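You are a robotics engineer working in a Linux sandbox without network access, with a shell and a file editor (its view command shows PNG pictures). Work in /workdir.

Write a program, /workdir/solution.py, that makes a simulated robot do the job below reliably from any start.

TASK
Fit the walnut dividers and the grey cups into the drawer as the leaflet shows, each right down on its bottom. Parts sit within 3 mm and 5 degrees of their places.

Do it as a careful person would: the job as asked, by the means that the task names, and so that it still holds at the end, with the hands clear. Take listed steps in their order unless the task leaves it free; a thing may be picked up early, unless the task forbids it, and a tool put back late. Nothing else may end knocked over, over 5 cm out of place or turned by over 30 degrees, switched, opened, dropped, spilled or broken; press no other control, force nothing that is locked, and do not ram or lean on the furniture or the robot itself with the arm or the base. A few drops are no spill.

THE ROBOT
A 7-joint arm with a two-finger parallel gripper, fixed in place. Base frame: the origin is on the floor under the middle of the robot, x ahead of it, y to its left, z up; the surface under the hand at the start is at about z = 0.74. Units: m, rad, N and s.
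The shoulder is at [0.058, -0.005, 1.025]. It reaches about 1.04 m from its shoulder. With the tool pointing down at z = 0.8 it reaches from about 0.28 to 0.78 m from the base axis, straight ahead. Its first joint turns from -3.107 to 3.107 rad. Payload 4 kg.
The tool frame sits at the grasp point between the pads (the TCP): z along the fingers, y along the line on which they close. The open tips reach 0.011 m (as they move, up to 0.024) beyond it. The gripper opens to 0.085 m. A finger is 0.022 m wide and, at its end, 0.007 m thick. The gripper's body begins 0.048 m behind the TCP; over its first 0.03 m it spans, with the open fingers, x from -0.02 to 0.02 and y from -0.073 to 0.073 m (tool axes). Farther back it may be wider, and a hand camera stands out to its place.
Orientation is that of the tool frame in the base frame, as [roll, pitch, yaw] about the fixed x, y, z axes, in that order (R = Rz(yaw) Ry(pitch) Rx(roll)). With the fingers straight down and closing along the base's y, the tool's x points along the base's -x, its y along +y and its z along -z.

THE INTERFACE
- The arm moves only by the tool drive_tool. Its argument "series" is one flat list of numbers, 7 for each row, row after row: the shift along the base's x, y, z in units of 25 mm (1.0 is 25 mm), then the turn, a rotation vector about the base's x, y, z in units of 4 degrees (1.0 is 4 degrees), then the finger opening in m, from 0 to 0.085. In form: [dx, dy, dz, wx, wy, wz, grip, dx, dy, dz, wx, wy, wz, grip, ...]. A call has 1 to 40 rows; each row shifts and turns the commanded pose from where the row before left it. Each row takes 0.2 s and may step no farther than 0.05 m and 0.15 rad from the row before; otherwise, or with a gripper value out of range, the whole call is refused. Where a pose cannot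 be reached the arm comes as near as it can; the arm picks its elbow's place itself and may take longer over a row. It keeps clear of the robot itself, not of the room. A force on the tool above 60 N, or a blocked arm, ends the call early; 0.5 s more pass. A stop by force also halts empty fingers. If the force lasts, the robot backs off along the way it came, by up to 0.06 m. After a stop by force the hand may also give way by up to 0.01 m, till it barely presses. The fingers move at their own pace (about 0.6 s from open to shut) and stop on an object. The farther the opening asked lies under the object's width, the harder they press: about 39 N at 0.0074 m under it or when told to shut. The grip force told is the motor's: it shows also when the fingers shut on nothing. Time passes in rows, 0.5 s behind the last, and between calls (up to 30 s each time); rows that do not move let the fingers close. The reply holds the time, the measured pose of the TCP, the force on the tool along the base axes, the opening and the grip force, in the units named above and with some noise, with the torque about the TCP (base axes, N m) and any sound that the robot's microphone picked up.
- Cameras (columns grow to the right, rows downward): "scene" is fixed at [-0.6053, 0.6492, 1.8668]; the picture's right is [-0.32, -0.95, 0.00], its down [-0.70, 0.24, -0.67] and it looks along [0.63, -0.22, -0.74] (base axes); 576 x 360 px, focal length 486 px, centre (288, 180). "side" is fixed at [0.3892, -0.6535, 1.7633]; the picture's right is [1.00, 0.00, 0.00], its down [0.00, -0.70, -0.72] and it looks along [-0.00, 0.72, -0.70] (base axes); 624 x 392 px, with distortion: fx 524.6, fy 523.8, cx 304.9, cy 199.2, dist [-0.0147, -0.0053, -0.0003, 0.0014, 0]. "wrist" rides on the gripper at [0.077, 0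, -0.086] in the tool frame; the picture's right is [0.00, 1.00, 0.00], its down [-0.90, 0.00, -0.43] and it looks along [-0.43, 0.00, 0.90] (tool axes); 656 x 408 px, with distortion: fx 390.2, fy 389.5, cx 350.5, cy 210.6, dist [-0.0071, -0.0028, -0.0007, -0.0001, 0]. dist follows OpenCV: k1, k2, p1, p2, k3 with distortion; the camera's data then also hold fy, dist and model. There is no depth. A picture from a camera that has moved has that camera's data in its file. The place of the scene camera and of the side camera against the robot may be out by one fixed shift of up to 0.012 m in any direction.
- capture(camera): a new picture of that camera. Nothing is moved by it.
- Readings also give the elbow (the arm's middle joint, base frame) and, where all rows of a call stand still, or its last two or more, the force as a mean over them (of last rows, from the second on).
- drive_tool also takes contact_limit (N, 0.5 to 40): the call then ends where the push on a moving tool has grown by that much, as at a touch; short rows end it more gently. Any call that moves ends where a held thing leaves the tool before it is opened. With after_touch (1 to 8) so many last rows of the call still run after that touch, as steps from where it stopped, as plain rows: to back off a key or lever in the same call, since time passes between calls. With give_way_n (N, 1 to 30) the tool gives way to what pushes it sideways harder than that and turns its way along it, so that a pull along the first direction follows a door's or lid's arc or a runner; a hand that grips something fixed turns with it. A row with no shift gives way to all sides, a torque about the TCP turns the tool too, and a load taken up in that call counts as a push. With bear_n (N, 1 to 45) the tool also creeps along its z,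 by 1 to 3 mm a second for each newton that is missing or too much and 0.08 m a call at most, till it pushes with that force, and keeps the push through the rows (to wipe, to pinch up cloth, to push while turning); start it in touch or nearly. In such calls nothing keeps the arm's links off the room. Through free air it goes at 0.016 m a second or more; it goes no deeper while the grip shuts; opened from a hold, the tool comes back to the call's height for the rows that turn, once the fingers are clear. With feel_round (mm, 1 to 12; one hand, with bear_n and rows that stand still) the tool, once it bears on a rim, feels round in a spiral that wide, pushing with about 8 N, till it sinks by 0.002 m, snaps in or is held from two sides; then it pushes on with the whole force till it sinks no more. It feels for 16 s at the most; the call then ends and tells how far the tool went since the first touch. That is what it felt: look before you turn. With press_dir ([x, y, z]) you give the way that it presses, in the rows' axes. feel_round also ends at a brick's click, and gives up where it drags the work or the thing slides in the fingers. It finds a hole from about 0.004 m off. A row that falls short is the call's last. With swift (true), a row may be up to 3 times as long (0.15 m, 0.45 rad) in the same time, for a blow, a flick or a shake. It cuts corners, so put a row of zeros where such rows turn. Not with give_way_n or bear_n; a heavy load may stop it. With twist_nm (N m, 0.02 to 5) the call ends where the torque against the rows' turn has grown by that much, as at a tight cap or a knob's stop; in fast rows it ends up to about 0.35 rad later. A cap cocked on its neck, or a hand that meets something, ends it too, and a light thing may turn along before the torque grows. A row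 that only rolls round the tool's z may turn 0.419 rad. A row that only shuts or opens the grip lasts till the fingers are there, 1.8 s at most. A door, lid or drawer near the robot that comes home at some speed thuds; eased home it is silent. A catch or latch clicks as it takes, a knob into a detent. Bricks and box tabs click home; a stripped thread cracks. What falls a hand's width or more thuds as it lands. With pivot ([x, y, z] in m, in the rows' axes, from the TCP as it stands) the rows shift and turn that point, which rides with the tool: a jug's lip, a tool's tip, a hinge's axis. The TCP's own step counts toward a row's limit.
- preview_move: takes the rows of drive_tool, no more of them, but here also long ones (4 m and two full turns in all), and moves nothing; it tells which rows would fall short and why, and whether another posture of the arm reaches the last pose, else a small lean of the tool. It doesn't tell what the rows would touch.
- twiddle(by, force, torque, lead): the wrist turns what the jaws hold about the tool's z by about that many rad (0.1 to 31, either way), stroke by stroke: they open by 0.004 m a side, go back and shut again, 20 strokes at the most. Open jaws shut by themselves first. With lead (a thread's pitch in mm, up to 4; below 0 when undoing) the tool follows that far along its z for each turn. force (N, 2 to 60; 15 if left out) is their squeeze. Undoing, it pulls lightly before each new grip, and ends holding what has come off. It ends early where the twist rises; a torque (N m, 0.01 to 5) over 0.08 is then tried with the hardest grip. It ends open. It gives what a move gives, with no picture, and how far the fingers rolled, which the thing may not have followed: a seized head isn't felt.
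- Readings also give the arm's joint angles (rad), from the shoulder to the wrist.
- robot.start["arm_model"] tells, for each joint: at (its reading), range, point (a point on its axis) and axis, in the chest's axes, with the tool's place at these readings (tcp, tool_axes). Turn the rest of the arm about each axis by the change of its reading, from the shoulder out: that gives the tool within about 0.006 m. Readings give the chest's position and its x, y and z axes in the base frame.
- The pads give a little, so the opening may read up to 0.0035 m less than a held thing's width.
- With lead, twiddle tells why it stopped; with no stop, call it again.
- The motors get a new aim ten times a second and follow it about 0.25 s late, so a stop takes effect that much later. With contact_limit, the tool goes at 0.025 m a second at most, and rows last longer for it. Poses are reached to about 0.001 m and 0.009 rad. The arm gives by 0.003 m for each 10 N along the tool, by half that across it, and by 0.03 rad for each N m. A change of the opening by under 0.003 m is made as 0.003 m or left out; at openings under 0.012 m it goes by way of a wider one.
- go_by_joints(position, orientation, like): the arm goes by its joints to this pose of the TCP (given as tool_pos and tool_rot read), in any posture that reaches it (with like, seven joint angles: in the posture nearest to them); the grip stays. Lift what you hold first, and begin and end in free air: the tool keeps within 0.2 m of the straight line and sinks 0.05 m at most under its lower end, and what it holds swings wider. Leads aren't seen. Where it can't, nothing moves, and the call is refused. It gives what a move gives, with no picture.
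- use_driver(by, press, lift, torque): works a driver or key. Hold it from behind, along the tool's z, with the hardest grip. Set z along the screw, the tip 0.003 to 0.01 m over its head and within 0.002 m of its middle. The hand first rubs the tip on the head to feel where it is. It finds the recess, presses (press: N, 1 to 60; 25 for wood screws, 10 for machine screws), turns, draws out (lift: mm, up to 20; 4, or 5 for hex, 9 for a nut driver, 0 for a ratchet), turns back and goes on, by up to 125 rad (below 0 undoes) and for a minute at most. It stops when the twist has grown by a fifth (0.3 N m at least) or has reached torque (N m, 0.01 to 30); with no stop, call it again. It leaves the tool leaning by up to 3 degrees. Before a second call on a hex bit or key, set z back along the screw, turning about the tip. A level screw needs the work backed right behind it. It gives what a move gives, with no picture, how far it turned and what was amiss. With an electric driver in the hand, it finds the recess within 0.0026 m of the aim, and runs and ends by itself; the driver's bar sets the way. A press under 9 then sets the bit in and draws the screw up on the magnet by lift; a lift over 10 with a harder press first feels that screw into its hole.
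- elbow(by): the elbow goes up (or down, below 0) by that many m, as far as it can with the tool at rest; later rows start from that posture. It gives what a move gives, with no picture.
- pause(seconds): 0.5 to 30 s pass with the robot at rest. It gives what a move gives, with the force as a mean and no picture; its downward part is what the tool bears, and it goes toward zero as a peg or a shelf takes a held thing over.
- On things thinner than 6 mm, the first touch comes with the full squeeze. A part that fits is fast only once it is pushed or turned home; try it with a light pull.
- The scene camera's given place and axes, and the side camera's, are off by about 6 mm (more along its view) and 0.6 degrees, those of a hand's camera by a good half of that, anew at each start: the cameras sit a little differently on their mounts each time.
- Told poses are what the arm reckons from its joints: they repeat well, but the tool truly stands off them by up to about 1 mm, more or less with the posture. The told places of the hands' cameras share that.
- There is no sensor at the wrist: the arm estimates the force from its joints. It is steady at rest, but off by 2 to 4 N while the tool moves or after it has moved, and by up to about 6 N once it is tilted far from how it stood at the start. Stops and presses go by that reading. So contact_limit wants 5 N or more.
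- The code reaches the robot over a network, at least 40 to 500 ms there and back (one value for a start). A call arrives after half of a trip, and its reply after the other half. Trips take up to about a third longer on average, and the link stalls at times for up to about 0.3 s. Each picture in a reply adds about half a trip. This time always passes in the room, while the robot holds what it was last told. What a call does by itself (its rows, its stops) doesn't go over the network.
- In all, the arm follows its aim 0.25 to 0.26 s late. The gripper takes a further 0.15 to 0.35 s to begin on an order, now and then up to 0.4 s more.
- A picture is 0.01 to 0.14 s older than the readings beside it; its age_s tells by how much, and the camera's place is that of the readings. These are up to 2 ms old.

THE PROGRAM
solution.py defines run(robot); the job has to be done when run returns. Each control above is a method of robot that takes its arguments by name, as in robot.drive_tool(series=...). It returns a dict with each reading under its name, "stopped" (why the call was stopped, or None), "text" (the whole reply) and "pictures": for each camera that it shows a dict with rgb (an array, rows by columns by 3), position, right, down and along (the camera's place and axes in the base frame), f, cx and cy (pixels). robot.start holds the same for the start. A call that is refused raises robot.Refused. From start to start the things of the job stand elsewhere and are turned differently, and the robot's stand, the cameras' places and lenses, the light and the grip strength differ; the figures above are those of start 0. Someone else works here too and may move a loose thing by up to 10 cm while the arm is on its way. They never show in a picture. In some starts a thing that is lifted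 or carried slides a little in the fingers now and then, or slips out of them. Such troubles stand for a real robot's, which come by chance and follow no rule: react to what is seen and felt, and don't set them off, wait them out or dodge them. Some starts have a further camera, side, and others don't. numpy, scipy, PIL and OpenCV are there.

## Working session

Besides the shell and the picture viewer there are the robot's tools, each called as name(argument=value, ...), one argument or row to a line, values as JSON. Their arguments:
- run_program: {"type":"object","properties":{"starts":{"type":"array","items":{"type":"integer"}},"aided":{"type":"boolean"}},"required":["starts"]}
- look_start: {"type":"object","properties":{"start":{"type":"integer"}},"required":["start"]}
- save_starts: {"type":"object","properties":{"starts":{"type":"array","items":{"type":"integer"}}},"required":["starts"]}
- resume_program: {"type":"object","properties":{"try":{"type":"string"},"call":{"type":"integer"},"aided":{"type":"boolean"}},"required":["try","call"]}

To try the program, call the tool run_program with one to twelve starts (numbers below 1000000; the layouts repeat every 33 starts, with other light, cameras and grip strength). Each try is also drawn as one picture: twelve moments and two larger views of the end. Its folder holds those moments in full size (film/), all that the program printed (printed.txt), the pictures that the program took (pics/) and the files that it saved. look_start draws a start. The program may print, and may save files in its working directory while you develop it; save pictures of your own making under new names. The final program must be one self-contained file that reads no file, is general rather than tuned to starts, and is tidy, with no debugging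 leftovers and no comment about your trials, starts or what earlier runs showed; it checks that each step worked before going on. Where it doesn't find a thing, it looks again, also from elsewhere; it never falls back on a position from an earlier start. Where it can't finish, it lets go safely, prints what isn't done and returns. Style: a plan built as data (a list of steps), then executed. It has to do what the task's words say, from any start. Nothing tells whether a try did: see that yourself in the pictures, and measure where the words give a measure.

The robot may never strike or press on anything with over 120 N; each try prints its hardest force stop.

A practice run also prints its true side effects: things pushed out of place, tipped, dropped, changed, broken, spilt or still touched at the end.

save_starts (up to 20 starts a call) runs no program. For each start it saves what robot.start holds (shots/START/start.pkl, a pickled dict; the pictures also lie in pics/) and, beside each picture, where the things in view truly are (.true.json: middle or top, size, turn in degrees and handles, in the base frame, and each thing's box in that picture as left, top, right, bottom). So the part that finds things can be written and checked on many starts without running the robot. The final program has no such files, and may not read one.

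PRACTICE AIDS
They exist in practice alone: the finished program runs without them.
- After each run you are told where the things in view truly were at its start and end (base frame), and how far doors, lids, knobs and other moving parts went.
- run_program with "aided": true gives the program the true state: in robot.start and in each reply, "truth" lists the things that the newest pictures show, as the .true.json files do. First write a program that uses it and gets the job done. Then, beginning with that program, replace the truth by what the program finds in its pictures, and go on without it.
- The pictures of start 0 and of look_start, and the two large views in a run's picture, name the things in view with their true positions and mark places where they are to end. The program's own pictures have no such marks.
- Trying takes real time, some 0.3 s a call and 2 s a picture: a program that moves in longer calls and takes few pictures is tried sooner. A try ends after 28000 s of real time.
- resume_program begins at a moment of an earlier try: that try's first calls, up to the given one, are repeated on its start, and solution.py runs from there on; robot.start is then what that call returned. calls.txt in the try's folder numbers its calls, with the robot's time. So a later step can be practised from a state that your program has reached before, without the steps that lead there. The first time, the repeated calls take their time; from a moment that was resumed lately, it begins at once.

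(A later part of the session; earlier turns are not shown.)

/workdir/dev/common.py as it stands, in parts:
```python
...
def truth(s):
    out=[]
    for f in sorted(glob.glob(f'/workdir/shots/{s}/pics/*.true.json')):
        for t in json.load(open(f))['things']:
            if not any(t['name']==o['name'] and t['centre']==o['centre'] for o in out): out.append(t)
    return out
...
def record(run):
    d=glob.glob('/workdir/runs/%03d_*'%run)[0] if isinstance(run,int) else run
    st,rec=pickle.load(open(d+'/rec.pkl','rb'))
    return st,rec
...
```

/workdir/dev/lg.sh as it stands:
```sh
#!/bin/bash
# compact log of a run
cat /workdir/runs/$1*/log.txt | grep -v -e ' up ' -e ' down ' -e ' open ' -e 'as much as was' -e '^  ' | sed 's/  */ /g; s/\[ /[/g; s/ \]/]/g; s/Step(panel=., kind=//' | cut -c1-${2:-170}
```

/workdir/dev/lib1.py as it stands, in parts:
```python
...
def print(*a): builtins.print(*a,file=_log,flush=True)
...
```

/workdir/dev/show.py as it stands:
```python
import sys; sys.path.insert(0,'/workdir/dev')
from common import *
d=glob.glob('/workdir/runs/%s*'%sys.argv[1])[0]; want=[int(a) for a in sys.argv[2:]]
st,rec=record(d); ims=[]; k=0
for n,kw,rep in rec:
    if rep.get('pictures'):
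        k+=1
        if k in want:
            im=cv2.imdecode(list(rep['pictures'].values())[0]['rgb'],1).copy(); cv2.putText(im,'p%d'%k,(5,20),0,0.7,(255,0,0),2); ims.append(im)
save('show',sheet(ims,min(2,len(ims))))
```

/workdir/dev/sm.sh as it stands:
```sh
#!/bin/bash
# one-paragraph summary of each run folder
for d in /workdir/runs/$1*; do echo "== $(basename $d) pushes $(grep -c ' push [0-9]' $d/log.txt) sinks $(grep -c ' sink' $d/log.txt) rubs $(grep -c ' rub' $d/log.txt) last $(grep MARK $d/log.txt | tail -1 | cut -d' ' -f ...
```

run_program(
  starts=[1,2,3,6,7,8,9,10,11,12,13,14],
  aided=true,
)

```text
start 1: the program ran to its end; ended at 681 s after 410 calls; force stops 0; side effects: none; picture: runs/024_start1/film.png
truly, at the start (base frame, m): long divider middle [0.545, 0.438, 0.77], turned -48.0 degrees; long divider middle [0.575, 0.465, 0.77], turned -48.0 degrees; notched crossbar middle [0.289, 0.614, 0.77], turned -51.0 degrees; notched crossbar middle [0.316, 0.582, 0.77], turned -51.0 degrees; short divider middle [0.564, 0.004, 0.77], turned -13.0 degrees; short divider middle [0.608, -0.006, 0.77], turned -13.0 degrees; short divider middle [0.652, -0.016, 0.77], turned -13.0 degrees; short divider middle [0.744, 0.154, 0.77], turned -52.0 degrees; short divider middle [0.772, 0.119, 0.77], turned -52.0 degrees; short divider middle [0.8, 0.083, 0.77], turned -52.0 degrees; square cup middle [0.131, 0.425, 0.769], turned 113.0 degrees; square cup middle [0.152, 0.647, 0.769], turned 11.0 degrees; square cup middle [0.237, 0.767, 0.769], turned 114.0 degrees; narrow slotted block middle [0.302, 0.598, 0.751], turned -51.0 degrees; grooved drawer middle [0.438, 0.29, 0.786], turned -45.0 degrees
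truly, at the end (base frame, m): long divider middle [0.456, 0.321, 0.771], turned -45.0 degrees; long divider middle [0.408, 0.272, 0.771], turned -45.0 degrees; notched crossbar middle [0.478, 0.25, 0.771], turned -45.0 degrees; notched crossbar middle [0.525, 0.203, 0.771], turned -45.0 degrees; short divider middle [0.432, 0.296, 0.771], turned -45.0 degrees; short divider middle [0.339, 0.39, 0.771], turned -45.0 degrees; short divider middle [0.481, 0.345, 0.771], turned -45.0 degrees; short divider middle [0.336, 0.295, 0.771], turned -45.0 degrees; short divider middle [0.435, 0.392, 0.771], turned -45.0 degrees; short divider middle [0.388, 0.439, 0.771], turned -45.0 degrees; square cup middle [0.453, 0.178, 0.778], turned 45.0 degrees; square cup middle [0.533, 0.408, 0.788], turned -49.0 degrees; square cup middle [0.237, 0.767, 0.769], turned 114.0 degrees; long slotted block middle [0.559, 0.451, 0.751], turned 42.0 degrees; grooved drawer middle [0.439, 0.29, 0.786], turned -45.0 degrees; drawer leaflet middle [0.761, 0.48, 0.873], turned -46.0 degrees
Traceback (most recent call last):
  File "solution.py", line 997, in fit_part
    insertion.run()
    ~~~~~~~~~~~~~^^
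  File "solution.py", line 888, in run
    self.clear(ledge)
    ~~~~~~~~~~^^^^^^^
  File "solution.py", line 883, in clear
    raise Trouble(f"the {self.load.kind} does not go in")
<run_path>.Trouble: the cup does not go in

During handling of the above exception, another exception occurred:

Traceback (most recent call last):
  File "solution.py", line 1053, in run
    try: _run(_Recorder(robot))
         ~~~~^^^^^^^^^^^^^^^^^^
  File "solution.py", line 1027, in run
    job.fit_part(step)
    ~~~~~~~~~~~~^^^^^^
  File "solution.py", line 1004, in fit_part
    self.put_back()
    ~~~~~~~~~~~~~^^
  File "solution.py", line 975, in put_back
    arm.travel(over(45 * MM), CARRY)
    ~~~~~~~~~~^^^^^^^^^^^^^^^^^^^^^^
  File "solution.py", line 650, in travel
    self.glide(poses + [target])
    ~~~~~~~~~~^^^^^^^^^^^^^^^^^^
  File "solution.py", line 608, in glide
    raise Trouble(f"the arm was stopped on its way: {self.stopped}")
<run_path>.Trouble: the arm was stopped on its way: stopped in row 6: the held thing left the tool; the commanded pose is now the measured one

start 2: the program ran to its end; ended at 491 s after 263 calls; force stops 0; side effects: none; picture: runs/024_start2/film.png
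truly, at the start (base frame, m): long divider middle [0.649, -0.095, 0.77], turned -100.0 degrees; long divider middle [0.689, -0.103, 0.77], turned -100.0 degrees; notched crossbar middle [0.464, 0.165, 0.77], turned -72.0 degrees; notched crossbar middle [0.477, 0.125, 0.77], turned -72.0 degrees; short divider middle [0.376, -0.426, 0.77], turned -105.0 degrees; short divider middle [0.364, -0.469, 0.77], turned -105.0 degrees; short divider middle [0.353, -0.513, 0.77], turned -105.0 degrees; short divider middle [0.655, -0.424, 0.77], turned -81.0 degrees; short divider middle [0.663, -0.469, 0.77], turned -81.0 degrees; short divider middle [0.67, -0.513, 0.77], turned -81.0 degrees; square cup middle [0.404, 0.379, 0.769], turned 91.0 degrees; square cup middle [0.505, 0.257, 0.769], turned 79.0 degrees; square cup middle [0.734, 0.229, 0.769], turned -63.0 degrees; narrow slotted block middle [0.47, 0.145, 0.751], turned -72.0 degrees; long slotted block middle [0.669, -0.099, 0.751], turned -10.0 degrees; grooved drawer middle [0.465, -0.155, 0.786], turned -90.0 degrees
truly, at the end (base frame, m): long divider middle [0.5, -0.145, 0.771], turned -90.0 degrees; long divider middle [0.431, -0.145, 0.771], turned -90.0 degrees; notched crossbar middle [0.465, -0.211, 0.771], turned -90.0 degrees; notched crossbar middle [0.465, -0.277, 0.771], turned -90.0 degrees; short divider middle [0.465, -0.145, 0.771], turned -90.0 degrees; short divider middle [0.465, -0.013, 0.771], turned -90.0 degrees; short divider middle [0.396, -0.079, 0.771], turned -90.0 degrees; short divider middle [0.534, -0.145, 0.771], turned -90.0 degrees; short divider middle [0.535, -0.079, 0.771], turned -90.0 degrees; short divider middle [0.534, -0.013, 0.771], turned -90.0 degrees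; square cup middle [0.396, -0.244, 0.778], turned 0.0 degrees; square cup middle [0.535, -0.244, 0.778], turned 90.0 degrees; square cup middle [0.465, -0.311, 0.778], turned -180.0 degrees; grooved drawer middle [0.465, -0.155, 0.786], turned -90.0 degrees; long slotted block middle [0.667, -0.099, 0.751], turned -10.0 degrees; narrow slotted block middle [0.47, 0.146, 0.751], turned -72.0 degrees

start 3: the program ran to its end; ended at 504 s after 259 calls; force stops 0; side effects: none; picture: runs/024_start3/film.png
truly, at the start (base frame, m): long divider middle [0.394, 0.583, 0.77], turned -35.0 degrees; long divider middle [0.416, 0.616, 0.77], turned -35.0 degrees; notched crossbar middle [0.083, 0.649, 0.77], turned -51.0 degrees; notched crossbar middle [0.109, 0.616, 0.77], turned -51.0 degrees; short divider middle [0.414, 0.174, 0.77], turned -6.0 degrees; short divider middle [0.459, 0.17, 0.77], turned -6.0 degrees; short divider middle [0.504, 0.165, 0.77], turned -6.0 degrees; short divider middle [0.643, 0.348, 0.77], turned -63.0 degrees; short divider middle [0.663, 0.308, 0.77], turned -63.0 degrees; short divider middle [0.683, 0.268, 0.77], turned -63.0 degrees; square cup middle [-0.012, 0.671, 0.769], turned -47.0 degrees; square cup middle [0.051, 0.729, 0.769], turned -61.0 degrees; square cup middle [0.193, 0.829, 0.769], turned 81.0 degrees; grooved drawer middle [0.296, 0.432, 0.786], turned -45.0 degrees; wide slotted block middle [0.459, 0.17, 0.751], turned -6.0 degrees
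truly, at the end (base frame, m): long divider middle [0.314, 0.463, 0.771], turned -45.0 degrees; long divider middle [0.266, 0.414, 0.771], turned -45.0 degrees; notched crossbar middle [0.337, 0.392, 0.771], turned -45.0 degrees; notched crossbar middle [0.383, 0.345, 0.771], turned -45.0 degrees; short divider middle [0.29, 0.439, 0.771], turned -45.0 degrees; short divider middle [0.197, 0.532, 0.771], turned -45.0 degrees; short divider middle [0.195, 0.436, 0.771], turned -45.0 degrees; short divider middle [0.245, 0.581, 0.771], turned -45.0 degrees; short divider middle [0.339, 0.488, 0.771], turned -45.0 degrees; short divider middle [0.292, 0.534, 0.771], turned -45.0 degrees; square cup middle [0.312, 0.321, 0.778], turned -135.0 degrees; square cup middle [0.409, 0.418, 0.778], turned -135.0 degrees; square cup middle [0.407, 0.322, 0.778], turned -45.0 degrees; grooved drawer middle [0.296, 0.432, 0.786], turned -45.0 degrees; long slotted block middle [0.405, 0.598, 0.751], turned 55.0 degrees; narrow slotted block middle [0.096, 0.633, 0.751], turned -51.0 degrees

start 6: the program ran to its end; ended at 508 s after 261 calls; force stops 0; side effects: none; picture: runs/024_start6/film.png
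truly, at the start (base frame, m): long divider middle [0.536, 0.374, 0.77], turned -51.0 degrees; long divider middle [0.567, 0.399, 0.77], turned -51.0 degrees; notched crossbar middle [0.112, 0.54, 0.77], turned -34.0 degrees; notched crossbar middle [0.147, 0.517, 0.77], turned -34.0 degrees; short divider middle [0.51, 0.097, 0.77], turned -12.0 degrees; short divider middle [0.554, 0.087, 0.77], turned -12.0 degrees; short divider middle [0.598, 0.078, 0.77], turned -12.0 degrees; short divider middle [0.62, 0.187, 0.77], turned -50.0 degrees; short divider middle [0.649, 0.152, 0.77], turned -50.0 degrees; short divider middle [0.678, 0.117, 0.77], turned -50.0 degrees; square cup middle [-0.039, 0.524, 0.769], turned -139.0 degrees; square cup middle [-0.03, 0.645, 0.769], turned 178.0 degrees; square cup middle [0.077, 0.771, 0.769], turned 109.0 degrees; narrow slotted block middle [0.129, 0.529, 0.751], turned -34.0 degrees; grooved drawer middle [0.332, 0.326, 0.786], turned -45.0 degrees
truly, at the end (base frame, m): long divider middle [0.349, 0.357, 0.771], turned -45.0 degrees; long divider middle [0.3, 0.308, 0.771], turned -45.0 degrees; notched crossbar middle [0.372, 0.286, 0.771], turned -45.0 degrees; notched crossbar middle [0.419, 0.239, 0.771], turned -45.0 degrees; short divider middle [0.325, 0.333, 0.771], turned -45.0 degrees; short divider middle [0.373, 0.381, 0.771], turned -45.0 degrees; short divider middle [0.281, 0.475, 0.771], turned -45.0 degrees; short divider middle [0.232, 0.426, 0.771], turned -45.0 degrees; short divider middle [0.229, 0.33, 0.771], turned -45.0 degrees; short divider middle [0.328, 0.428, 0.771], turned -45.0 degrees; square cup middle [0.347, 0.214, 0.778], turned 135.0 degrees; square cup middle [0.444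, 0.311, 0.778], turned 135.0 degrees; square cup middle [0.442, 0.216, 0.778], turned -45.0 degrees; grooved drawer middle [0.332, 0.326, 0.786], turned -45.0 degrees; long slotted block middle [0.551, 0.386, 0.751], turned 39.0 degrees; narrow slotted block middle [0.129, 0.529, 0.751], turned -34.0 degrees

start 7: the program ran to its end; ended at 535 s after 319 calls; force stops 0; side effects: none; picture: runs/024_start7/film.png
truly, at the start (base frame, m): long divider middle [0.641, -0.159, 0.77], turned -91.0 degrees; long divider middle [0.681, -0.16, 0.77], turned -91.0 degrees; notched crossbar middle [0.564, 0.181, 0.77], turned -105.0 degrees; notched crossbar middle [0.553, 0.141, 0.77], turned -105.0 degrees; short divider middle [0.376, -0.423, 0.77], turned -76.0 degrees; short divider middle [0.387, -0.466, 0.77], turned -76.0 degrees; short divider middle [0.398, -0.51, 0.77], turned -76.0 degrees; short divider middle [0.661, -0.461, 0.77], turned -116.0 degrees; short divider middle [0.642, -0.501, 0.77], turned -116.0 degrees; short divider middle [0.623, -0.542, 0.77], turned -116.0 degrees; square cup middle [0.372, 0.19, 0.769], turned 117.0 degrees; square cup middle [0.45, 0.29, 0.769], turned 104.0 degrees; square cup middle [0.685, 0.299, 0.769], turned 89.0 degrees; grooved drawer middle [0.465, -0.155, 0.786], turned -90.0 degrees; long slotted block middle [0.661, -0.16, 0.751], turned -1.0 degrees; narrow slotted block middle [0.559, 0.161, 0.751], turned -105.0 degrees
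truly, at the end (base frame, m): long divider middle [0.499, -0.145, 0.771], turned -90.0 degrees; long divider middle [0.431, -0.145, 0.771], turned -90.0 degrees; notched crossbar middle [0.465, -0.211, 0.771], turned -90.0 degrees; notched crossbar middle [0.465, -0.277, 0.771], turned -90.0 degrees; short divider middle [0.397, -0.08, 0.771], turned -90.0 degrees; short divider middle [0.465, -0.145, 0.771], turned -90.0 degrees; short divider middle [0.465, -0.013, 0.771], turned -90.0 degrees; short divider middle [0.534, -0.145, 0.771], turned -90.0 degrees; short divider middle [0.535, -0.08, 0.771], turned -90.0 degrees; short divider middle [0.535, -0.013, 0.771], turned -90.0 degrees; square cup middle [0.397, -0.244, 0.778], turned 90.0 degrees; square cup middle [0.535, -0.245, 0.778], turned 90.0 degrees; square cup middle [0.465, -0.311, 0.778], turned 0.0 degrees; grooved drawer middle [0.465, -0.155, 0.786], turned -90.0 degrees; long slotted block middle [0.662, -0.16, 0.751], turned -1.0 degrees; wide slotted block middle [0.385, -0.463, 0.751], turned -75.0 degrees

start 8: the program ran to its end; ended at 471 s after 279 calls; force stops 0; side effects: none; picture: runs/024_start8/film.png
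truly, at the start (base frame, m): long divider middle [0.636, -0.162, 0.77], turned -94.0 degrees; long divider middle [0.675, -0.165, 0.77], turned -94.0 degrees; notched crossbar middle [0.585, 0.172, 0.77], turned -63.0 degrees; notched crossbar middle [0.605, 0.134, 0.77], turned -63.0 degrees; short divider middle [0.472, -0.423, 0.77], turned -94.0 degrees; short divider middle [0.469, -0.468, 0.77], turned -94.0 degrees; short divider middle [0.466, -0.513, 0.77], turned -94.0 degrees; short divider middle [0.628, -0.419, 0.77], turned -113.0 degrees; short divider middle [0.61, -0.461, 0.77], turned -113.0 degrees; short divider middle [0.592, -0.502, 0.77], turned -113.0 degrees; square cup middle [0.397, 0.259, 0.769], turned -31.0 degrees; square cup middle [0.501, 0.317, 0.769], turned 84.0 degrees; square cup middle [0.622, 0.383, 0.769], turned 0.0 degrees; grooved drawer middle [0.465, -0.155, 0.786], turned -90.0 degrees
truly, at the end (base frame, m): long divider middle [0.5, -0.145, 0.771], turned -90.0 degrees; long divider middle [0.431, -0.145, 0.771], turned -90.0 degrees; notched crossbar middle [0.465, -0.277, 0.771], turned -90.0 degrees; notched crossbar middle [0.465, -0.211, 0.771], turned -90.0 degrees; short divider middle [0.465, -0.145, 0.771], turned -90.0 degrees; short divider middle [0.466, -0.013, 0.771], turned -90.0 degrees; short divider middle [0.534, -0.145, 0.771], turned -90.0 degrees; short divider middle [0.396, -0.079, 0.771], turned -90.0 degrees; short divider middle [0.535, -0.079, 0.771], turned -90.0 degrees; short divider middle [0.534, -0.013, 0.771], turned -90.0 degrees; square cup middle [0.396, -0.243, 0.778], turned -90.0 degrees; square cup middle [0.534, -0.244, 0.778], turned 90.0 degrees; square cup middle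 [0.465, -0.309, 0.778], turned -90.0 degrees; grooved drawer middle [0.465, -0.155, 0.786], turned -90.0 degrees; long slotted block middle [0.655, -0.164, 0.751], turned -4.0 degrees; wide slotted block middle [0.469, -0.467, 0.751], turned -94.0 degrees

start 9: the program ran to its end; ended at 566 s after 323 calls; force stops 0; side effects: none; picture: runs/024_start9/film.png
truly, at the start (base frame, m): long divider middle [0.597, -0.076, 0.77], turned -102.0 degrees; long divider middle [0.636, -0.084, 0.77], turned -102.0 degrees; notched crossbar middle [0.569, 0.224, 0.77], turned -106.0 degrees; notched crossbar middle [0.558, 0.184, 0.77], turned -106.0 degrees; short divider middle [0.339, -0.413, 0.77], turned -68.0 degrees; short divider middle [0.356, -0.454, 0.77], turned -68.0 degrees; short divider middle [0.373, -0.496, 0.77], turned -68.0 degrees; short divider middle [0.472, -0.442, 0.77], turned -81.0 degrees; short divider middle [0.479, -0.486, 0.77], turned -81.0 degrees; short divider middle [0.486, -0.531, 0.77], turned -81.0 degrees; square cup middle [0.37, 0.21, 0.769], turned 171.0 degrees; square cup middle [0.322, 0.327, 0.769], turned 121.0 degrees; square cup middle [0.653, 0.345, 0.769], turned -105.0 degrees; grooved drawer middle [0.415, -0.105, 0.786], turned -90.0 degrees; long slotted block middle [0.617, -0.08, 0.751], turned -12.0 degrees
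truly, at the end (base frame, m): long divider middle [0.449, -0.095, 0.771], turned -90.0 degrees; long divider middle [0.381, -0.095, 0.771], turned -90.0 degrees; notched crossbar middle [0.415, -0.161, 0.771], turned -90.0 degrees; notched crossbar middle [0.415, -0.227, 0.771], turned -90.0 degrees; short divider middle [0.415, -0.095, 0.771], turned -90.0 degrees; short divider middle [0.415, 0.037, 0.771], turned -90.0 degrees; short divider middle [0.484, -0.03, 0.771], turned -90.0 degrees; short divider middle [0.346, -0.029, 0.771], turned -90.0 degrees; short divider middle [0.484, -0.095, 0.771], turned -90.0 degrees; short divider middle [0.484, 0.037, 0.771], turned -90.0 degrees; square cup middle [0.485, -0.194, 0.778], turned -180.0 degrees; square cup middle [0.346, -0.195, 0.778], turned 90.0 degrees; square cup middle [0.414, -0.261, 0.778], turned 90.0 degrees; grooved drawer middle [0.415, -0.105, 0.786], turned -90.0 degrees; long slotted block middle [0.616, -0.079, 0.751], turned -12.0 degrees

start 10: the program ran to its end; ended at 858 s after 520 calls; force stops 0; side effects: none; picture: runs/024_start10/film.png
truly, at the start (base frame, m): long divider middle [0.706, -0.015, 0.77], turned -102.0 degrees; long divider middle [0.745, -0.023, 0.77], turned -102.0 degrees; notched crossbar middle [0.629, 0.379, 0.77], turned -73.0 degrees; notched crossbar middle [0.641, 0.338, 0.77], turned -73.0 degrees; short divider middle [0.491, -0.245, 0.77], turned -102.0 degrees; short divider middle [0.481, -0.289, 0.77], turned -102.0 degrees; short divider middle [0.472, -0.333, 0.77], turned -102.0 degrees; short divider middle [0.609, -0.249, 0.77], turned -99.0 degrees; short divider middle [0.602, -0.294, 0.77], turned -99.0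 degrees; short divider middle [0.595, -0.338, 0.77], turned -99.0 degrees; square cup middle [0.441, 0.479, 0.769], turned -3.0 degrees; square cup middle [0.525, 0.592, 0.769], turned 164.0 degrees; square cup middle [0.713, 0.571, 0.769], turned 169.0 degrees; wide slotted block middle [0.481, -0.289, 0.751], turned -102.0 degrees; wide slotted block middle [0.602, -0.294, 0.751], turned -99.0 degrees; grooved drawer middle [0.515, 0.045, 0.786], turned -90.0 degrees
truly, at the end (base frame, m): 
Traceback (most recent call last):
  File "solution.py", line 997, in fit_part
    insertion.run()
    ~~~~~~~~~~~~~^^
  File "solution.py", line 888, in run
    self.clear(ledge)
    ~~~~~~~~~~^^^^^^^
  File "solution.py", line 883, in clear
    raise Trouble(f"the {self.load.kind} does not go in")
<run_path>.Trouble: the cup does not go in

During handling of the above exception, another exception occurred:

Traceback (most recent call last):
  File "solution.py", line 1053, in run
    try: _run(_Recorder(robot))
         ~~~~^^^^^^^^^^^^^^^^^^
  File "solution.py", line 1027, in run
    job.fit_part(step)
    ~~~~~~~~~~~~^^^^^^
  File "solution.py", line 1004, in fit_part
    self.put_back()
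    ~~~~~~~~~~~~~^^
  File "solution.py", line 975, in put_back
    arm.travel(over(45 * MM), CARRY)
    ~~~~~~~~~~^^^^^^^^^^^^^^^^^^^^^^
  File "solution.py", line 650, in travel
    self.glide(poses + [target])
    ~~~~~~~~~~^^^^^^^^^^^^^^^^^^
  File "solution.py", line 608, in glide
    raise Trouble(f"the arm was stopped on its way: {self.stopped}")
<run_path>.Trouble: the arm was stopped on its way: stopped in row 12: the held thing left the tool; the commanded pose is now the measured one

start 11: the program ran to its end; ended at 488 s after 293 calls; force stops 0; side effects: none; picture: runs/024_start11/film.png
truly, at the start (base frame, m): long divider middle [0.637, 0.126, 0.77], turned -81.0 degrees; long divider middle [0.677, 0.133, 0.77], turned -81.0 degrees; notched crossbar middle [0.56, 0.453, 0.77], turned -81.0 degrees; notched crossbar middle [0.566, 0.412, 0.77], turned -81.0 degrees; short divider middle [0.347, -0.129, 0.77], turned -93.0 degrees; short divider middle [0.345, -0.174, 0.77], turned -93.0 degrees; short divider middle [0.342, -0.219, 0.77], turned -93.0 degrees; short divider middle [0.586, -0.137, 0.77], turned -60.0 degrees; short divider middle [0.608, -0.176, 0.77], turned -60.0 degrees; short divider middle [0.63, -0.215, 0.77], turned -60.0 degrees; square cup middle [0.366, 0.564, 0.769], turned -64.0 degrees; square cup middle [0.499, 0.548, 0.769], turned -87.0 degrees; square cup middle [0.518, 0.668, 0.769], turned -158.0 degrees; grooved drawer middle [0.465, 0.145, 0.786], turned -90.0 degrees; wide slotted block middle [0.345, -0.174, 0.751], turned -93.0 degrees; long slotted block middle [0.657, 0.129, 0.751], turned 9.0 degrees
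truly, at the end (base frame, m): long divider middle [0.5, 0.155, 0.771], turned -90.0 degrees; long divider middle [0.43, 0.155, 0.771], turned -90.0 degrees; notched crossbar middle [0.465, 0.089, 0.771], turned -90.0 degrees; notched crossbar middle [0.465, 0.023, 0.771], turned -90.0 degrees; short divider middle [0.465, 0.155, 0.771], turned -90.0 degrees; short divider middle [0.465, 0.288, 0.771], turned -90.0 degrees; short divider middle [0.395, 0.221, 0.771], turned -90.0 degrees; short divider middle [0.534, 0.155, 0.771], turned -90.0 degrees; short divider middle [0.534, 0.221, 0.771], turned -90.0 degrees; short divider middle [0.534, 0.287, 0.771], turned -90.0 degrees; square cup middle [0.463, 0.251, 0.778], turned -91.0 degrees; square cup middle [0.499, 0.548, 0.769], turned -87.0 degrees; square cup middle [0.518, 0.668, 0.769], turned -158.0 degrees; grooved drawer middle [0.465, 0.145, 0.786], turned -90.0 degrees; narrow slotted block middle [0.563, 0.433, 0.751], turned -81.0 degrees; long slotted block middle [0.657, 0.129, 0.751], turned 9.0 degrees
Traceback (most recent call last):
  File "solution.py", line 997, in fit_part
    insertion.run()
    ~~~~~~~~~~~~~^^
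  File "solution.py", line 888, in run
    self.clear(ledge)
    ~~~~~~~~~~^^^^^^^
  File "solution.py", line 883, in clear
    raise Trouble(f"the {self.load.kind} does not go in")
<run_path>.Trouble: the cup does not go in

During handling of the above exception, another exception occurred:

Traceback (most recent call last):
  File "solution.py", line 1053, in run
    try: _run(_Recorder(robot))
         ~~~~^^^^^^^^^^^^^^^^^^
  File "solution.py", line 1027, in run
    job.fit_part(step)
    ~~~~~~~~~~~~^^^^^^
  File "solution.py", line 1004, in fit_part
    self.put_back()
    ~~~~~~~~~~~~~^^
  File "solution.py", line 975, in put_back
    arm.travel(over(45 * MM), CARRY)
    ~~~~~~~~~~^^^^^^^^^^^^^^^^^^^^^^
  File "solution.py", line 650, in travel
    self.glide(poses + [target])
    ~~~~~~~~~~^^^^^^^^^^^^^^^^^^
  File "solution.py", line 608, in glide
    raise Trouble(f"the arm was stopped on its way: {self.stopped}")
<run_path>.Trouble: the arm was stopped on its way: stopped in row 8: the held thing left the tool; the commanded pose is now the measured one

start 12: the program ran to its end; ended at 583 s after 279 calls; force stops 0; side effects: none; picture: runs/024_start12/film.png
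truly, at the start (base frame, m): long divider middle [0.599, 0.074, 0.77], turned -101.0 degrees; long divider middle [0.638, 0.067, 0.77], turned -101.0 degrees; notched crossbar middle [0.494, 0.34, 0.77], turned -96.0 degrees; notched crossbar middle [0.49, 0.298, 0.77], turned -96.0 degrees; short divider middle [0.416, -0.224, 0.77], turned -88.0 degrees; short divider middle [0.417, -0.269, 0.77], turned -88.0 degrees; short divider middle [0.419, -0.313, 0.77], turned -88.0 degrees; short divider middle [0.507, -0.256, 0.77], turned -56.0 degrees; short divider middle [0.532, -0.293, 0.77], turned -56.0 degrees; short divider middle [0.557, -0.33, 0.77], turned -56.0 degrees; square cup middle [0.336, 0.398, 0.769], turned -172.0 degrees; square cup middle [0.62, 0.544, 0.769], turned 0.0 degrees; square cup middle [0.457, 0.428, 0.769], turned -144.0 degrees; grooved drawer middle [0.415, 0.045, 0.786], turned -90.0 degrees; long slotted block middle [0.619, 0.071, 0.751], turned -11.0 degrees; narrow slotted block middle [0.492, 0.319, 0.751], turned -96.0 degrees
truly, at the end (base frame, m): long divider middle [0.45, 0.055, 0.771], turned -90.0 degrees; long divider middle [0.38, 0.055, 0.771], turned -90.0 degrees; notched crossbar middle [0.415, -0.011, 0.771], turned -90.0 degrees; notched crossbar middle [0.415, -0.077, 0.771], turned -90.0 degrees; short divider middle [0.415, 0.055, 0.771], turned -90.0 degrees; short divider middle [0.415, 0.186, 0.771], turned -90.0 degrees; short divider middle [0.345, 0.121, 0.771], turned -90.0 degrees; short divider middle [0.484, 0.055, 0.771], turned -90.0 degrees; short divider middle [0.484, 0.121, 0.771], turned -90.0 degrees; short divider middle [0.485, 0.187, 0.771], turned -90.0 degrees; square cup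 middle [0.346, -0.044, 0.778], turned 90.0 degrees; square cup middle [0.415, -0.111, 0.778], turned -90.0 degrees; square cup middle [0.484, -0.044, 0.778], turned -180.0 degrees; grooved drawer middle [0.415, 0.045, 0.786], turned -90.0 degrees; long slotted block middle [0.62, 0.07, 0.751], turned -11.0 degrees; narrow slotted block middle [0.492, 0.319, 0.751], turned -96.0 degrees

start 13: the program ran to its end; ended at 329 s after 191 calls; force stops 0; side effects: none; picture: runs/024_start13/film.png
truly, at the start (base frame, m): long divider middle [0.371, 0.515, 0.77], turned -45.0 degrees; long divider middle [0.399, 0.544, 0.77], turned -45.0 degrees; notched crossbar middle [0.066, 0.635, 0.77], turned -61.0 degrees; notched crossbar middle [0.086, 0.599, 0.77], turned -61.0 degrees; short divider middle [0.459, 0.121, 0.77], turned -8.0 degrees; short divider middle [0.503, 0.114, 0.77], turned -8.0 degrees; short divider middle [0.548, 0.108, 0.77], turned -8.0 degrees; short divider middle [0.588, 0.363, 0.77], turned -44.0 degrees; short divider middle [0.621, 0.332, 0.77], turned -44.0 degrees; short divider middle [0.653, 0.3, 0.77], turned -44.0 degrees; square cup middle [-0.043, 0.522, 0.769], turned 134.0 degrees; square cup middle [-0.116, 0.663, 0.769], turned -166.0 degrees; square cup middle [-0.003, 0.688, 0.769], turned 96.0 degrees; wide slotted block middle [0.503, 0.114, 0.751], turned -8.0 degrees; wide slotted block middle [0.621, 0.332, 0.751], turned -44.0 degrees; grooved drawer middle [0.261, 0.396, 0.786], turned -45.0 degrees
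truly, at the end (base frame, m): long divider middle [0.279, 0.427, 0.771], turned -45.0 degrees; long divider middle [0.23, 0.379, 0.771], turned -45.0 degrees; notched crossbar middle [0.301, 0.357, 0.771], turned -45.0 degrees; notched crossbar middle [0.348, 0.31, 0.771], turned -45.0 degrees; short divider middle [0.254, 0.403, 0.771], turned -45.0 degrees; short divider middle [0.161, 0.496, 0.771], turned -45.0 degrees; short divider middle [0.303, 0.452, 0.771], turned -45.0 degrees; short divider middle [0.159, 0.401, 0.771], turned -45.0 degrees; short divider middle [0.625, 0.338, 0.77], turned -44.0 degrees; short divider middle [0.652, 0.301, 0.77], turned -44.0 degrees; square cup middle [-0.043, 0.522, 0.769], turned 134.0 degrees; square cup middle [-0.116, 0.663, 0.769], turned -166.0 degrees; square cup middle [-0.003, 0.688, 0.769], turned 96.0 degrees; wide slotted block middle [0.62, 0.332, 0.751], turned -44.0 degrees; wide slotted block middle [0.501, 0.115, 0.751], turned -8.0 degrees; long slotted block middle [0.385, 0.529, 0.751], turned 45.0 degrees
Traceback (most recent call last):
  File "solution.py", line 1053, in run
    try: _run(_Recorder(robot))
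         ~~~~^^^^^^^^^^^^^^^^^^
  File "solution.py", line 1027, in run
    job.fit_part(step)
    ~~~~~~~~~~~~^^^^^^
  File "solution.py", line 997, in fit_part
    insertion.run()
    ~~~~~~~~~~~~~^^
  File "solution.py", line 886, in run
    self.approach()
    ~~~~~~~~~~~~~^^
  File "solution.py", line 807, in approach
    self.arm.travel(self.at(FRONT + self.margin + 3 * MM), CARRY)
    ~~~~~~~~~~~~~~~^^^^^^^^^^^^^^^^^^^^^^^^^^^^^^^^^^^^^^^^^^^^^^
  File "solution.py", line 650, in travel
    self.glide(poses + [target])
    ~~~~~~~~~~^^^^^^^^^^^^^^^^^^
  File "solution.py", line 608, in glide
    raise Trouble(f"the arm was stopped on its way: {self.stopped}")
<run_path>.Trouble: the arm was stopped on its way: stopped in row 1: the held thing left the tool; the commanded pose is now the measured one

start 14: the program ran to its end; ended at 446 s after 261 calls; force stops 0; side effects: none; picture: runs/024_start14/film.png
truly, at the start (base frame, m): long divider middle [0.468, 0.451, 0.77], turned -39.0 degrees; long divider middle [0.493, 0.481, 0.77], turned -39.0 degrees; notched crossbar middle [0.107, 0.609, 0.77], turned -45.0 degrees; notched crossbar middle [0.136, 0.579, 0.77], turned -45.0 degrees; short divider middle [0.492, 0.138, 0.77], turned -72.0 degrees; short divider middle [0.506, 0.095, 0.77], turned -72.0 degrees; short divider middle [0.521, 0.052, 0.77], turned -72.0 degrees; short divider middle [0.577, 0.235, 0.77], turned -51.0 degrees; short divider middle [0.605, 0.2, 0.77], turned -51.0 degrees; short divider middle [0.633, 0.165, 0.77], turned -51.0 degrees; square cup middle [0.005, 0.626, 0.769], turned 142.0 degrees; square cup middle [-0.111, 0.63, 0.769], turned -121.0 degrees; square cup middle [0.143,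 0.772, 0.769], turned -177.0 degrees; grooved drawer middle [0.297, 0.361, 0.786], turned -45.0 degrees; narrow slotted block middle [0.122, 0.594, 0.751], turned -45.0 degrees; long slotted block middle [0.481, 0.466, 0.751], turned 51.0 degrees
truly, at the end (base frame, m): long divider middle [0.314, 0.392, 0.771], turned -45.0 degrees; long divider middle [0.266, 0.343, 0.771], turned -45.0 degrees; notched crossbar middle [0.337, 0.321, 0.771], turned -45.0 degrees; notched crossbar middle [0.383, 0.274, 0.771], turned -45.0 degrees; short divider middle [0.29, 0.368, 0.771], turned -45.0 degrees; short divider middle [0.197, 0.461, 0.771], turned -45.0 degrees; short divider middle [0.195, 0.366, 0.771], turned -45.0 degrees; short divider middle [0.339, 0.416, 0.771], turned -45.0 degrees; short divider middle [0.292, 0.463, 0.771], turned -45.0 degrees; short divider middle [0.245, 0.51, 0.771], turned -45.0 degrees; square cup middle [0.311, 0.249, 0.778], turned 135.0 degrees; square cup middle [0.409, 0.347, 0.778], turned 135.0 degrees; square cup middle [0.407, 0.251, 0.778], turned 45.0 degrees; grooved drawer middle [0.297, 0.361, 0.786], turned -45.0 degrees; long slotted block middle [0.48, 0.465, 0.751], turned 51.0 degrees; narrow slotted block middle [0.121, 0.594, 0.751], turned -45.0 degrees
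```

```bash
cd /workdir; dev/sm.sh 024
```

```text
== 024_start1 pushes 27 sinks 41 rubs 0 last MARK 11 call 373 t 624.5 real 1113.8 cpu 41.35
#86 p29 TROUBLE the crossbar does not go in
#90 p29 put back 0 7.35 [1.  0.7 2.2]
#92 p29 put back 1 7.56 [1.2 0.8 0.5]
#94 p29 put back -1 6.25 [0.5 1.3 0.7]
#165 p49 TROUBLE the short divider does not go in
#169 p49 put back 0 4.4 [1.  1.3 0.8]
#204 p59 TROUBLE the short divider does not go in
#208 p59 put back 0 5.4 [0.4 2.2 1.4]
#313 p88 TROUBLE the short divider does not go in
#317 p88 put back 0 1.2 [-0.1  1.5  1.4]
#408 p114 TROUBLE the cup does not go in
#410 p114   !! drive_tool stopped in row 6: the held thing left the tool []
#410 p114 CRASH Trouble('the arm was stopped on its way: stopped in row 6: the held thing left the tool; the commanded pose is now the measured one') ['  File "solution.py", line 608, in glide', '    
#30 p14 survey 13 
== 024_start10 pushes 27 sinks 53 rubs 0 last MARK 11 call 483 t 801.2 real 1412.41 cpu 48.93
#79 p28 TROUBLE the long divider does not go in
#83 p28 put back 0 16.1 [-0.1  0.7  1.4]
#85 p28 put back 1 16.1 [0.5 1.1 1.8]
#87 p28 put back -1 2.2 [0.3 1.4 0.8]
#123 p38 TROUBLE the long divider does not go in
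#127 p38 put back 0 0.02 [0.1 0.4 0.3]
#137 p40 TROUBLE the long divider has slid in the fingers
#141 p40 put back 0 13.8 [0.1 0.6 3. ]
#143 p40 put back 1 13.7 [1.3 1.  2.7]
#145 p40 put back -1 -0.51 [-1.9  0.4 -0.4]
#155 p42 TROUBLE the long divider has slid in the fingers
#159 p42 put back 0 12.51 [ 0.7 -0.1 -0.2]
#161 p42 put back 1 12.42 [ 0.2 -0.8 -0.2]
#163 p42 put back -1 -0.49 [0.4 0.1 0.1]
#267 p70 TROUBLE the short divider does not go in
#271 p70 put back 0 17.4 [0.7 0.6 0.4]
#273 p70 put back 1 3.3 [ 0.2  0.9 -0.7]
#299 p76 TROUBLE the short divider has slid in the fingers
#303 p76 put back 0 17.28 [-0.9  1.9 -1.7]
#305 p76 put back 1 16.38 [ 0.   0.8 -1. ]
#307 p76 put back -1 16.18 [ 1.5  1.3 -0.8]
#309 p76 put back 2 1.78 [1.2 1.  0.9]
#346 p87 TROUBLE the short divider does not go in
#350 p87 put back 0 3.2 [0.4 1.  1.1]
#459 p118 TROUBLE the cup does not go in
#463 p118 put back 0 4.5 [1.  0.7 0.4]
#518 p134 TROUBLE the cup does not go in
#520 p134   !! drive_tool stopped in row 12: the held thing left the tool []
#520 p134 CRASH Trouble('the arm was stopped on its way: stopped in row 12: the held thing left the tool; the commanded pose is now the measured one') ['  File "solution.py", line 608, in glide', '   
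#29 p14 survey 13 
== 024_start11 pushes 19 sinks 24 rubs 0 last MARK 10 call 256 t 435.6 real 799.49 cpu 32.13
#148 p46 TROUBLE the short divider does not go in
#152 p46 put back 0 3.9 [ 2.5 -1.4  0.6]
#178 p52 TROUBLE the short divider has slid in the fingers
#182 p52 put back 0 -3.51 [ 0.9 -1.7  1.6]
#291 p83 TROUBLE the cup does not go in
#293 p83   !! drive_tool stopped in row 8: the held thing left the tool []
#293 p83 CRASH Trouble('the arm was stopped on its way: stopped in row 8: the held thing left the tool; the commanded pose is now the measured one') ['  File "solution.py", line 608, in glide', '    r
#31 p14 survey 13 
== 024_start12 pushes 22 sinks 13 rubs 0 last MARK 12 call 245 t 497.1 real 836.15 cpu 29.86
#253 p72 TROUBLE the cup has slid in the fingers
#257 p72 put back 0 -1.9 [-0.5 -1.6  3.7]
#29 p14 survey 13 
== 024_start13 pushes 12 sinks 8 rubs 0 last MARK 8 call 180 t 315.1 real 518.65 cpu 21.86
#54 p20 TROUBLE the long divider has slid in the fingers
#58 p20 put back 0 -1.13 [ 1.1  0.  -0.5]
#187 p53   !! drive_tool stopped in row 1: the held thing left the tool []
#187 p53 TROUBLE the arm was stopped on its way: stopped in row 1: the held thing left the tool; the commanded pose is now the measured one
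#191 p56 CRASH Trouble('the arm was stopped on its way: stopped in row 1: the held thing left the tool; the commanded pose is now the measured one') ['  File "solution.py", line 608, in glide', '    r
#29 p14 survey 13 
== 024_start14 pushes 22 sinks 13 rubs 0 last MARK 12 call 241 t 410.2 real 701.3 cpu 29.12
#29 p14 survey 13 
== 024_start2 pushes 23 sinks 13 rubs 0 last MARK 12 call 243 t 449.1 real 739.46 cpu 29.1
#29 p14 survey 13 
== 024_start3 pushes 22 sinks 13 rubs 0 last MARK 12 call 239 t 463.9 real 743.52 cpu 29.02
#29 p14 survey 13 
== 024_start6 pushes 22 sinks 13 rubs 0 last MARK 12 call 241 t 463.3 real 773.3 cpu 29.05
#30 p14 survey 13 
== 024_start7 pushes 24 sinks 20 rubs 0 last MARK 12 call 299 t 498.4 real 855.58 cpu 35.21
#122 p38 TROUBLE the short divider has slid in the fingers
#126 p38 put back 0 10.45 [ 1.  -1.2 -0.2]
#128 p38 put back 1 8.55 [ 1.3 -0.5  2.4]
#130 p38 put back -1 7.35 [ 0.5 -0.7  0.5]
#132 p38 put back 2 6.75 [ 0.8 -1.6  2. ]
#275 p78 TROUBLE the cup does not go in
#279 p78 put back 0 6.71 [0.9 0.  1.4]
#30 p14 survey 13 
== 024_start8 pushes 22 sinks 13 rubs 0 last MARK 12 call 259 t 434.1 real 733.31 cpu 29.72
#163 p47 TROUBLE the short divider has slid in the fingers
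#167 p47 put back 0 -1.0 [0.2 1.7 6.4]
#29 p14 survey 13 
== 024_start9 pushes 32 sinks 13 rubs 0 last MARK 12 call 303 t 526.7 real 868.41 cpu 33.35
#106 p31 TROUBLE the crossbar does not go in
#110 p31 put back 0 -1.43 [0.9 1.3 0.8]
#30 p14 survey 13 
```

```bash
cd /workdir; for s in 1 10 11 7 13 12 8 9; do echo "== $s"; dev/lg.sh 024_start$s/ 400 2>/dev/null; cat runs/024_start$s/log.txt | sed 's/  */ /g; s/\[ /[/g; s/ \]/]/g' | awk '/Step/{k=$4 " " $5} /shut/{f=1; g=$NF; next} f&&/hand/{h=$4 " " $6 " " $7 " " $8 " " $10; f=2; next} f==2{sub(/.*TRUE/,"TRUE"); print substr(k,7,5), g, h, $0; f=0} f==1&&/TROUBLE/{f=0}' | grep -v '^$' | cut -c1-110 | grep -v -E 'd=\[-?[01]\.[0-9]* -?[01]\.[0-9]* -?[01]\.[0-9]*\] tilt 0'; done 2>&1 | head -90
```

```text
== 1
cross 25.7 0.99 [-0.02 -0. 4.46 -1.92 TRUE notch d=[0.9 0.3 -5.9] tilt 0 z [94. 139.]
short 26.1 1.0 [-0.5 -0.04 4.76 0.39 TRUE short d=[0.3 -0.6 -4.6] tilt 0 z [94. 138.]
short 25.2 1.0 [0.02 0.11 2.36 -0.25 TRUE short d=[0.2 -0.6 -2.] tilt 1 z [96. 141.]
short 25.3 0.99 [-0.72 0.04 2.3 -0.07 TRUE short d=[0.8 0.3 -0.4] tilt 1 z [98. 143.]
short 25.5 0.97 [-1.16 -0.02 2.05 -0.06 TRUE short d=[-0.2 0. -0.1] tilt 1 z [98. 142.]
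cup', 17.9 0.6 [-1.16 -0.16 1.33 -0.42 TRUE squar d=[0.2 0.6 7.4] tilt 1 z [100. 158.]
cup', 17.9 0.67 [-0.72 -0.06 4.03 -0.53 TRUE squar d=[0.4 0.4 4.2] tilt 0 z [94. 152.]
== 10
long  24.7 0.83 [-0.18 -1.6 -0.03 -0.34 TRUE long d=[0.2 1.8 0.8] tilt 1 z [102. 147.]
long  24.1 0.91 [-1.23 -1.64 2.88 -0.42 TRUE long d=[1.1 2.2 -2.6] tilt 0 z [97. 143.]
long  24.8 0.9 [-0.33 -1.58 0.39 -0.69 TRUE long d=[-0.3 2. -0.4] tilt 0 z [100. 147.]
long  25.1 0.92 [-0.52 -1.59 5.21 -0.54 #137 p40 TROUBLE the long divider has slid in the fingers
long  23.9 0.99 [-0.96 -1.57 6.48 -0.72 #155 p42 TROUBLE the long divider has slid in the fingers
long  25.4 0.94 [-0.62 -1.6 0.36 -0.61 TRUE long d=[-0. 2. -0.3] tilt 0 z [101. 145.]
short 23.5 0.98 [0.03 -1.82 2.91 -0.67 TRUE short d=[-0.9 -1.5 -3.9] tilt 0 z [95. 139.]
short 23.3 0.86 [-0.03 -1.86 0.54 -0.53 TRUE short d=[0. -2.2 -0.4] tilt 1 z [98. 142.]
short 23.8 0.88 [-1.08 -1.41 2.2 -3.72 #299 p76 TROUBLE the short divider has slid in the fingers
short 23.4 0.98 [0.34 -1.37 2.4 -0.32 TRUE short d=[0.3 -1.2 -3.5] tilt 1 z [95. 139.]
short 24.0 0.86 [0.63 -1.84 -1.23 -1.01 TRUE short d=[0.7 -2.2 0.] tilt 1 z [98. 142.]
cup', 18.7 0.52 [0.79 0.19 1.3 -1.08 TRUE squar d=[-0.5 -0.5 2.8] tilt 0 z [96. 154.]
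cup', 18.9 0.48 [0.59 -0.09 -1.23 -0.66 TRUE squar d=[0.1 1.1 8.4] tilt 0 z [100. 158.]
cup', 19.0 0.71 [-1.09 -1.53 0.26 -0.35 TRUE squar d=[1.3 -0.1 6.9] tilt 1 z [99. 158.]
== 11
short 40.6 0.98 [-0.23 -0.17 3.91 -0.38 TRUE short d=[-0.6 -0.5 -3.8] tilt 0 z [95. 139.]
short 39.6 0.95 [1.64 -0.06 3.61 0.34 #178 p52 TROUBLE the short divider has slid in the fingers
cup', 20.1 0.62 [-0.32 -0.28 3.29 -0.15 TRUE squar d=[-0.3 -0.7 4.] tilt 0 z [97. 156.]
== 7
short 25.1 0.86 [-1.63 -0. 6.3 -8.45 #122 p38 TROUBLE the short divider has slid in the fingers
cup', 17.4 0.57 [-0.67 -0.31 0.36 -0.54 TRUE squar d=[-0.2 0.1 8.4] tilt 1 z [99. 158.]
cup', 17.2 0.48 [-2.1 -0.2 4.5 1.49 TRUE squar d=[-0.1 -0.2 4.4] tilt 1 z [95. 153.]
cup', 17.6 0.59 [0.01 -0.15 -0.6 -0.56 TRUE squar d=[0.4 0.7 8.5] tilt 1 z [99. 158.]
cup', 18.2 0.58 [-0.61 -0.18 0.58 -0.66 TRUE squar d=[0.2 -0.6 7.8] tilt 0 z [99. 157.]
== 13
long  26.5 0.93 [-0.52 -0.11 12.04 0.62 #54 p20 TROUBLE the long divider has slid in the fingers
== 12
long  21.3 0.89 [-0.14 0.05 1.04 0.47 TRUE long d=[0.2 0.5 0.] tilt 1 z [101. 146.]
cross 20.9 0.92 [0.04 -0.08 2.18 1.27 TRUE notch d=[0.4 -0.5 1.1] tilt 1 z [98. 145.]
cup', 5.4 0.58 [-0.76 -0.15 -0.33 -0.61 TRUE squar d=[-0.5 -0.5 8.8] tilt 1 z [101. 159.]
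cup', 4.6 0.62 [-0.54 -0.11 -0.83 -0.6 TRUE squar d=[0.3 0.3 9.4] tilt 0 z [100. 158.]
cup', 5.2 0.39 [-1. 0.02 0.08 -0.09 #253 p72 TROUBLE the cup has slid in the fingers
cup', 4.9 0.57 [-0.05 -0.06 0.55 0.33 TRUE squar d=[-0.6 0.2 8.3] tilt 1 z [98. 157.]
== 8
short 27.6 0.74 [-3.63 -0.18 2.72 -7.45 #163 p47 TROUBLE the short divider has slid in the fingers
cup', 19.5 0.56 [-0.83 -0. 0.41 -0.42 TRUE squar d=[0.5 -0.3 8.7] tilt 1 z [99. 158.]
cup', 18.6 0.59 [-0.45 -0.19 0.18 -0.39 TRUE squar d=[-0.2 -0.4 8.4] tilt 0 z [99. 158.]
cup', 18.8 0.53 [-0.88 0.04 -0.37 -0.77 TRUE squar d=[0.1 -0. 8.7] tilt 1 z [99. 157.]
== 9
cross 38.4 0.98 [0. -0.03 1.38 -0.19 TRUE notch d=[4. -0.1 -0.3] tilt 0 z [99. 143.]
cross 38.2 0.96 [-0. 0.04 0.82 -0.53 TRUE notch d=[2.8 0.4 -0.4] tilt 0 z [99. 144.]
cup', 18.1 0.5 [-1.02 -0.44 0.83 -0.6 TRUE squar d=[-0. 0.3 8.6] tilt 1 z [99. 158.]
cup', 18.7 0.53 [-0.43 -0.13 -0.28 -0.55 TRUE squar d=[-0.2 -0.2 8.4] tilt 0 z [99. 157.]
cup', 19.3 0.5 [-0.53 -0.01 -0.06 -0.59 TRUE squar d=[0.2 0.7 8.6] tilt 0 z [99. 158.]
```

```bash
cd /workdir; cat > dev/t15.py <<'E'
import sys; sys.path.insert(0,'/workdir/dev')
from common import *
from numpy.linalg import norm
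for d in sorted(glob.glob('/workdir/runs/%s*'%sys.argv[1])):
    st,rec=record(d); first=truth(int(d.split('start')[1])%33); seen=set()
    for i,(n,k,r) in enumerate(rec):
        for t in r.get('truth') or []:
            if not ('block' in t['name'] or 'drawer' in t['name'] or 'cup' in t['name'] and t['centre'][2]<0.770): continue
            key=(t['name'],tuple(np.round(np.array(t['centre'])/0.02)))
            o=[f for f in first if f['name']==t['name']]
            m=min([norm(np.array(f['centre'])-t['centre']) for f in o],default=0)
            if m>0.006 and key not in seen: seen.add(key); print(d[-8:],i,t['name'],t['centre'],round(m,3))
E
python3 dev/t15.py 02[14]; python3 dev/show.py 024_start13 54 56; python3 - <<'E'
import sys; sys.path.insert(0,'/workdir/dev')
from common import *
st,rec=record('/workdir/runs/024_start13')
for n,k,r in rec[-9:]: print(n,len(k.get('series',[]))//7,r.get('t'),r.get('tool_pos'),r.get('opening'),r['stopped'])
for t in rec[-1][2]['truth']:
    if 'short' in t['name']: print(t['centre'],t['tilt'],t['yaw'],t['foot_top_z'])
for s,c in ((7,121),(8,162),(11,177),(13,53),(10,298),(10,136),(9,63)):
    st,rec=record('/workdir/runs/024_start%d'%s)
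    tp=rec[c-1][2]['tool_pos']; t=min(rec[c][2]['truth'],key=lambda t:np.linalg.norm(np.array(t['centre'])-tp)); print(s,t['name'],(np.array(t['centre'])-tp)*1000,t['tilt'],t['foot_top_z'],rec[c-1][2]['tool_rot'])
E
```

```text
_start19 24 wide slotted block [0.649, -0.252, 0.751] 0.111
1_start5 22 wide slotted block [0.174, -0.637, 0.751] 0.212
_start10 295 wide slotted block [0.482, -0.283, 0.751] 0.006
_start11 23 wide slotted block [0.608, -0.176, 0.751] 0.263
4_start3 21 wide slotted block [0.663, 0.308, 0.751] 0.246
4_start3 189 wide slotted block [0.662, 0.31, 0.751] 0.247
drive_tool 5 321.0 [0.6206, 0.3328, 0.8275] 0.0139 None
drive_tool 8 323.2 [0.6197, 0.3322, 0.7916] 0.0139 None
drive_tool 2 324.6 [0.6197, 0.3323, 0.7918] 0.006 None
drive_tool 8 326.8 [0.6201, 0.3328, 0.8523] 0.0 None
drive_tool 16 327.4 [0.6201, 0.3328, 0.8545] 0.0 stopped in row 1: the held thing left the tool; the commanded pose is now the measured one
capture 0 None None None None
capture 0 None None None None
drive_tool 4 329.1 [0.6203, 0.3322, 0.9549] 0.0852 None
capture 0 None None None None
[0.254, 0.403, 0.771] 0 -45.0 [0.749, 0.793]
[0.161, 0.496, 0.771] 0 -45.0 [0.749, 0.793]
[0.303, 0.452, 0.771] 0 -45.0 [0.749, 0.793]
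[0.159, 0.401, 0.771] 0 -45.0 [0.749, 0.793]
[0.625, 0.338, 0.77] 0 -44.0 [0.748, 0.792]
[0.652, 0.301, 0.77] 0 -44.0 [0.748, 0.792]
7 short divider [  0.1  -0.5 -34.5] 0 [0.825, 0.869] [3.141, 0.0, 0.003]
8 short divider [ -4.2  -0.4 -20.2] 0 [0.839, 0.883] [3.138, -0.002, 0.002]
11 short divider [  3.3  -0.5 -19.3] 0 [0.839, 0.883] [-3.141, -0.005, -0.009]
13 long divider [  0.6  -0.3 -32.6] 1 [0.829, 0.873] [-3.138, -0.002, 2.354]
10 short divider [ -0.5   0.1 -25.9] 0 [0.833, 0.878] [3.136, 0.0, -0.002]
10 long divider [  0.   -0.8 -26.1] 0 [0.836, 0.881] [-3.134, 0.002, 1.566]Traceback (most recent call last):
  File "<stdin>", line 9, in <module>
KeyError: 'tool_pos'
```

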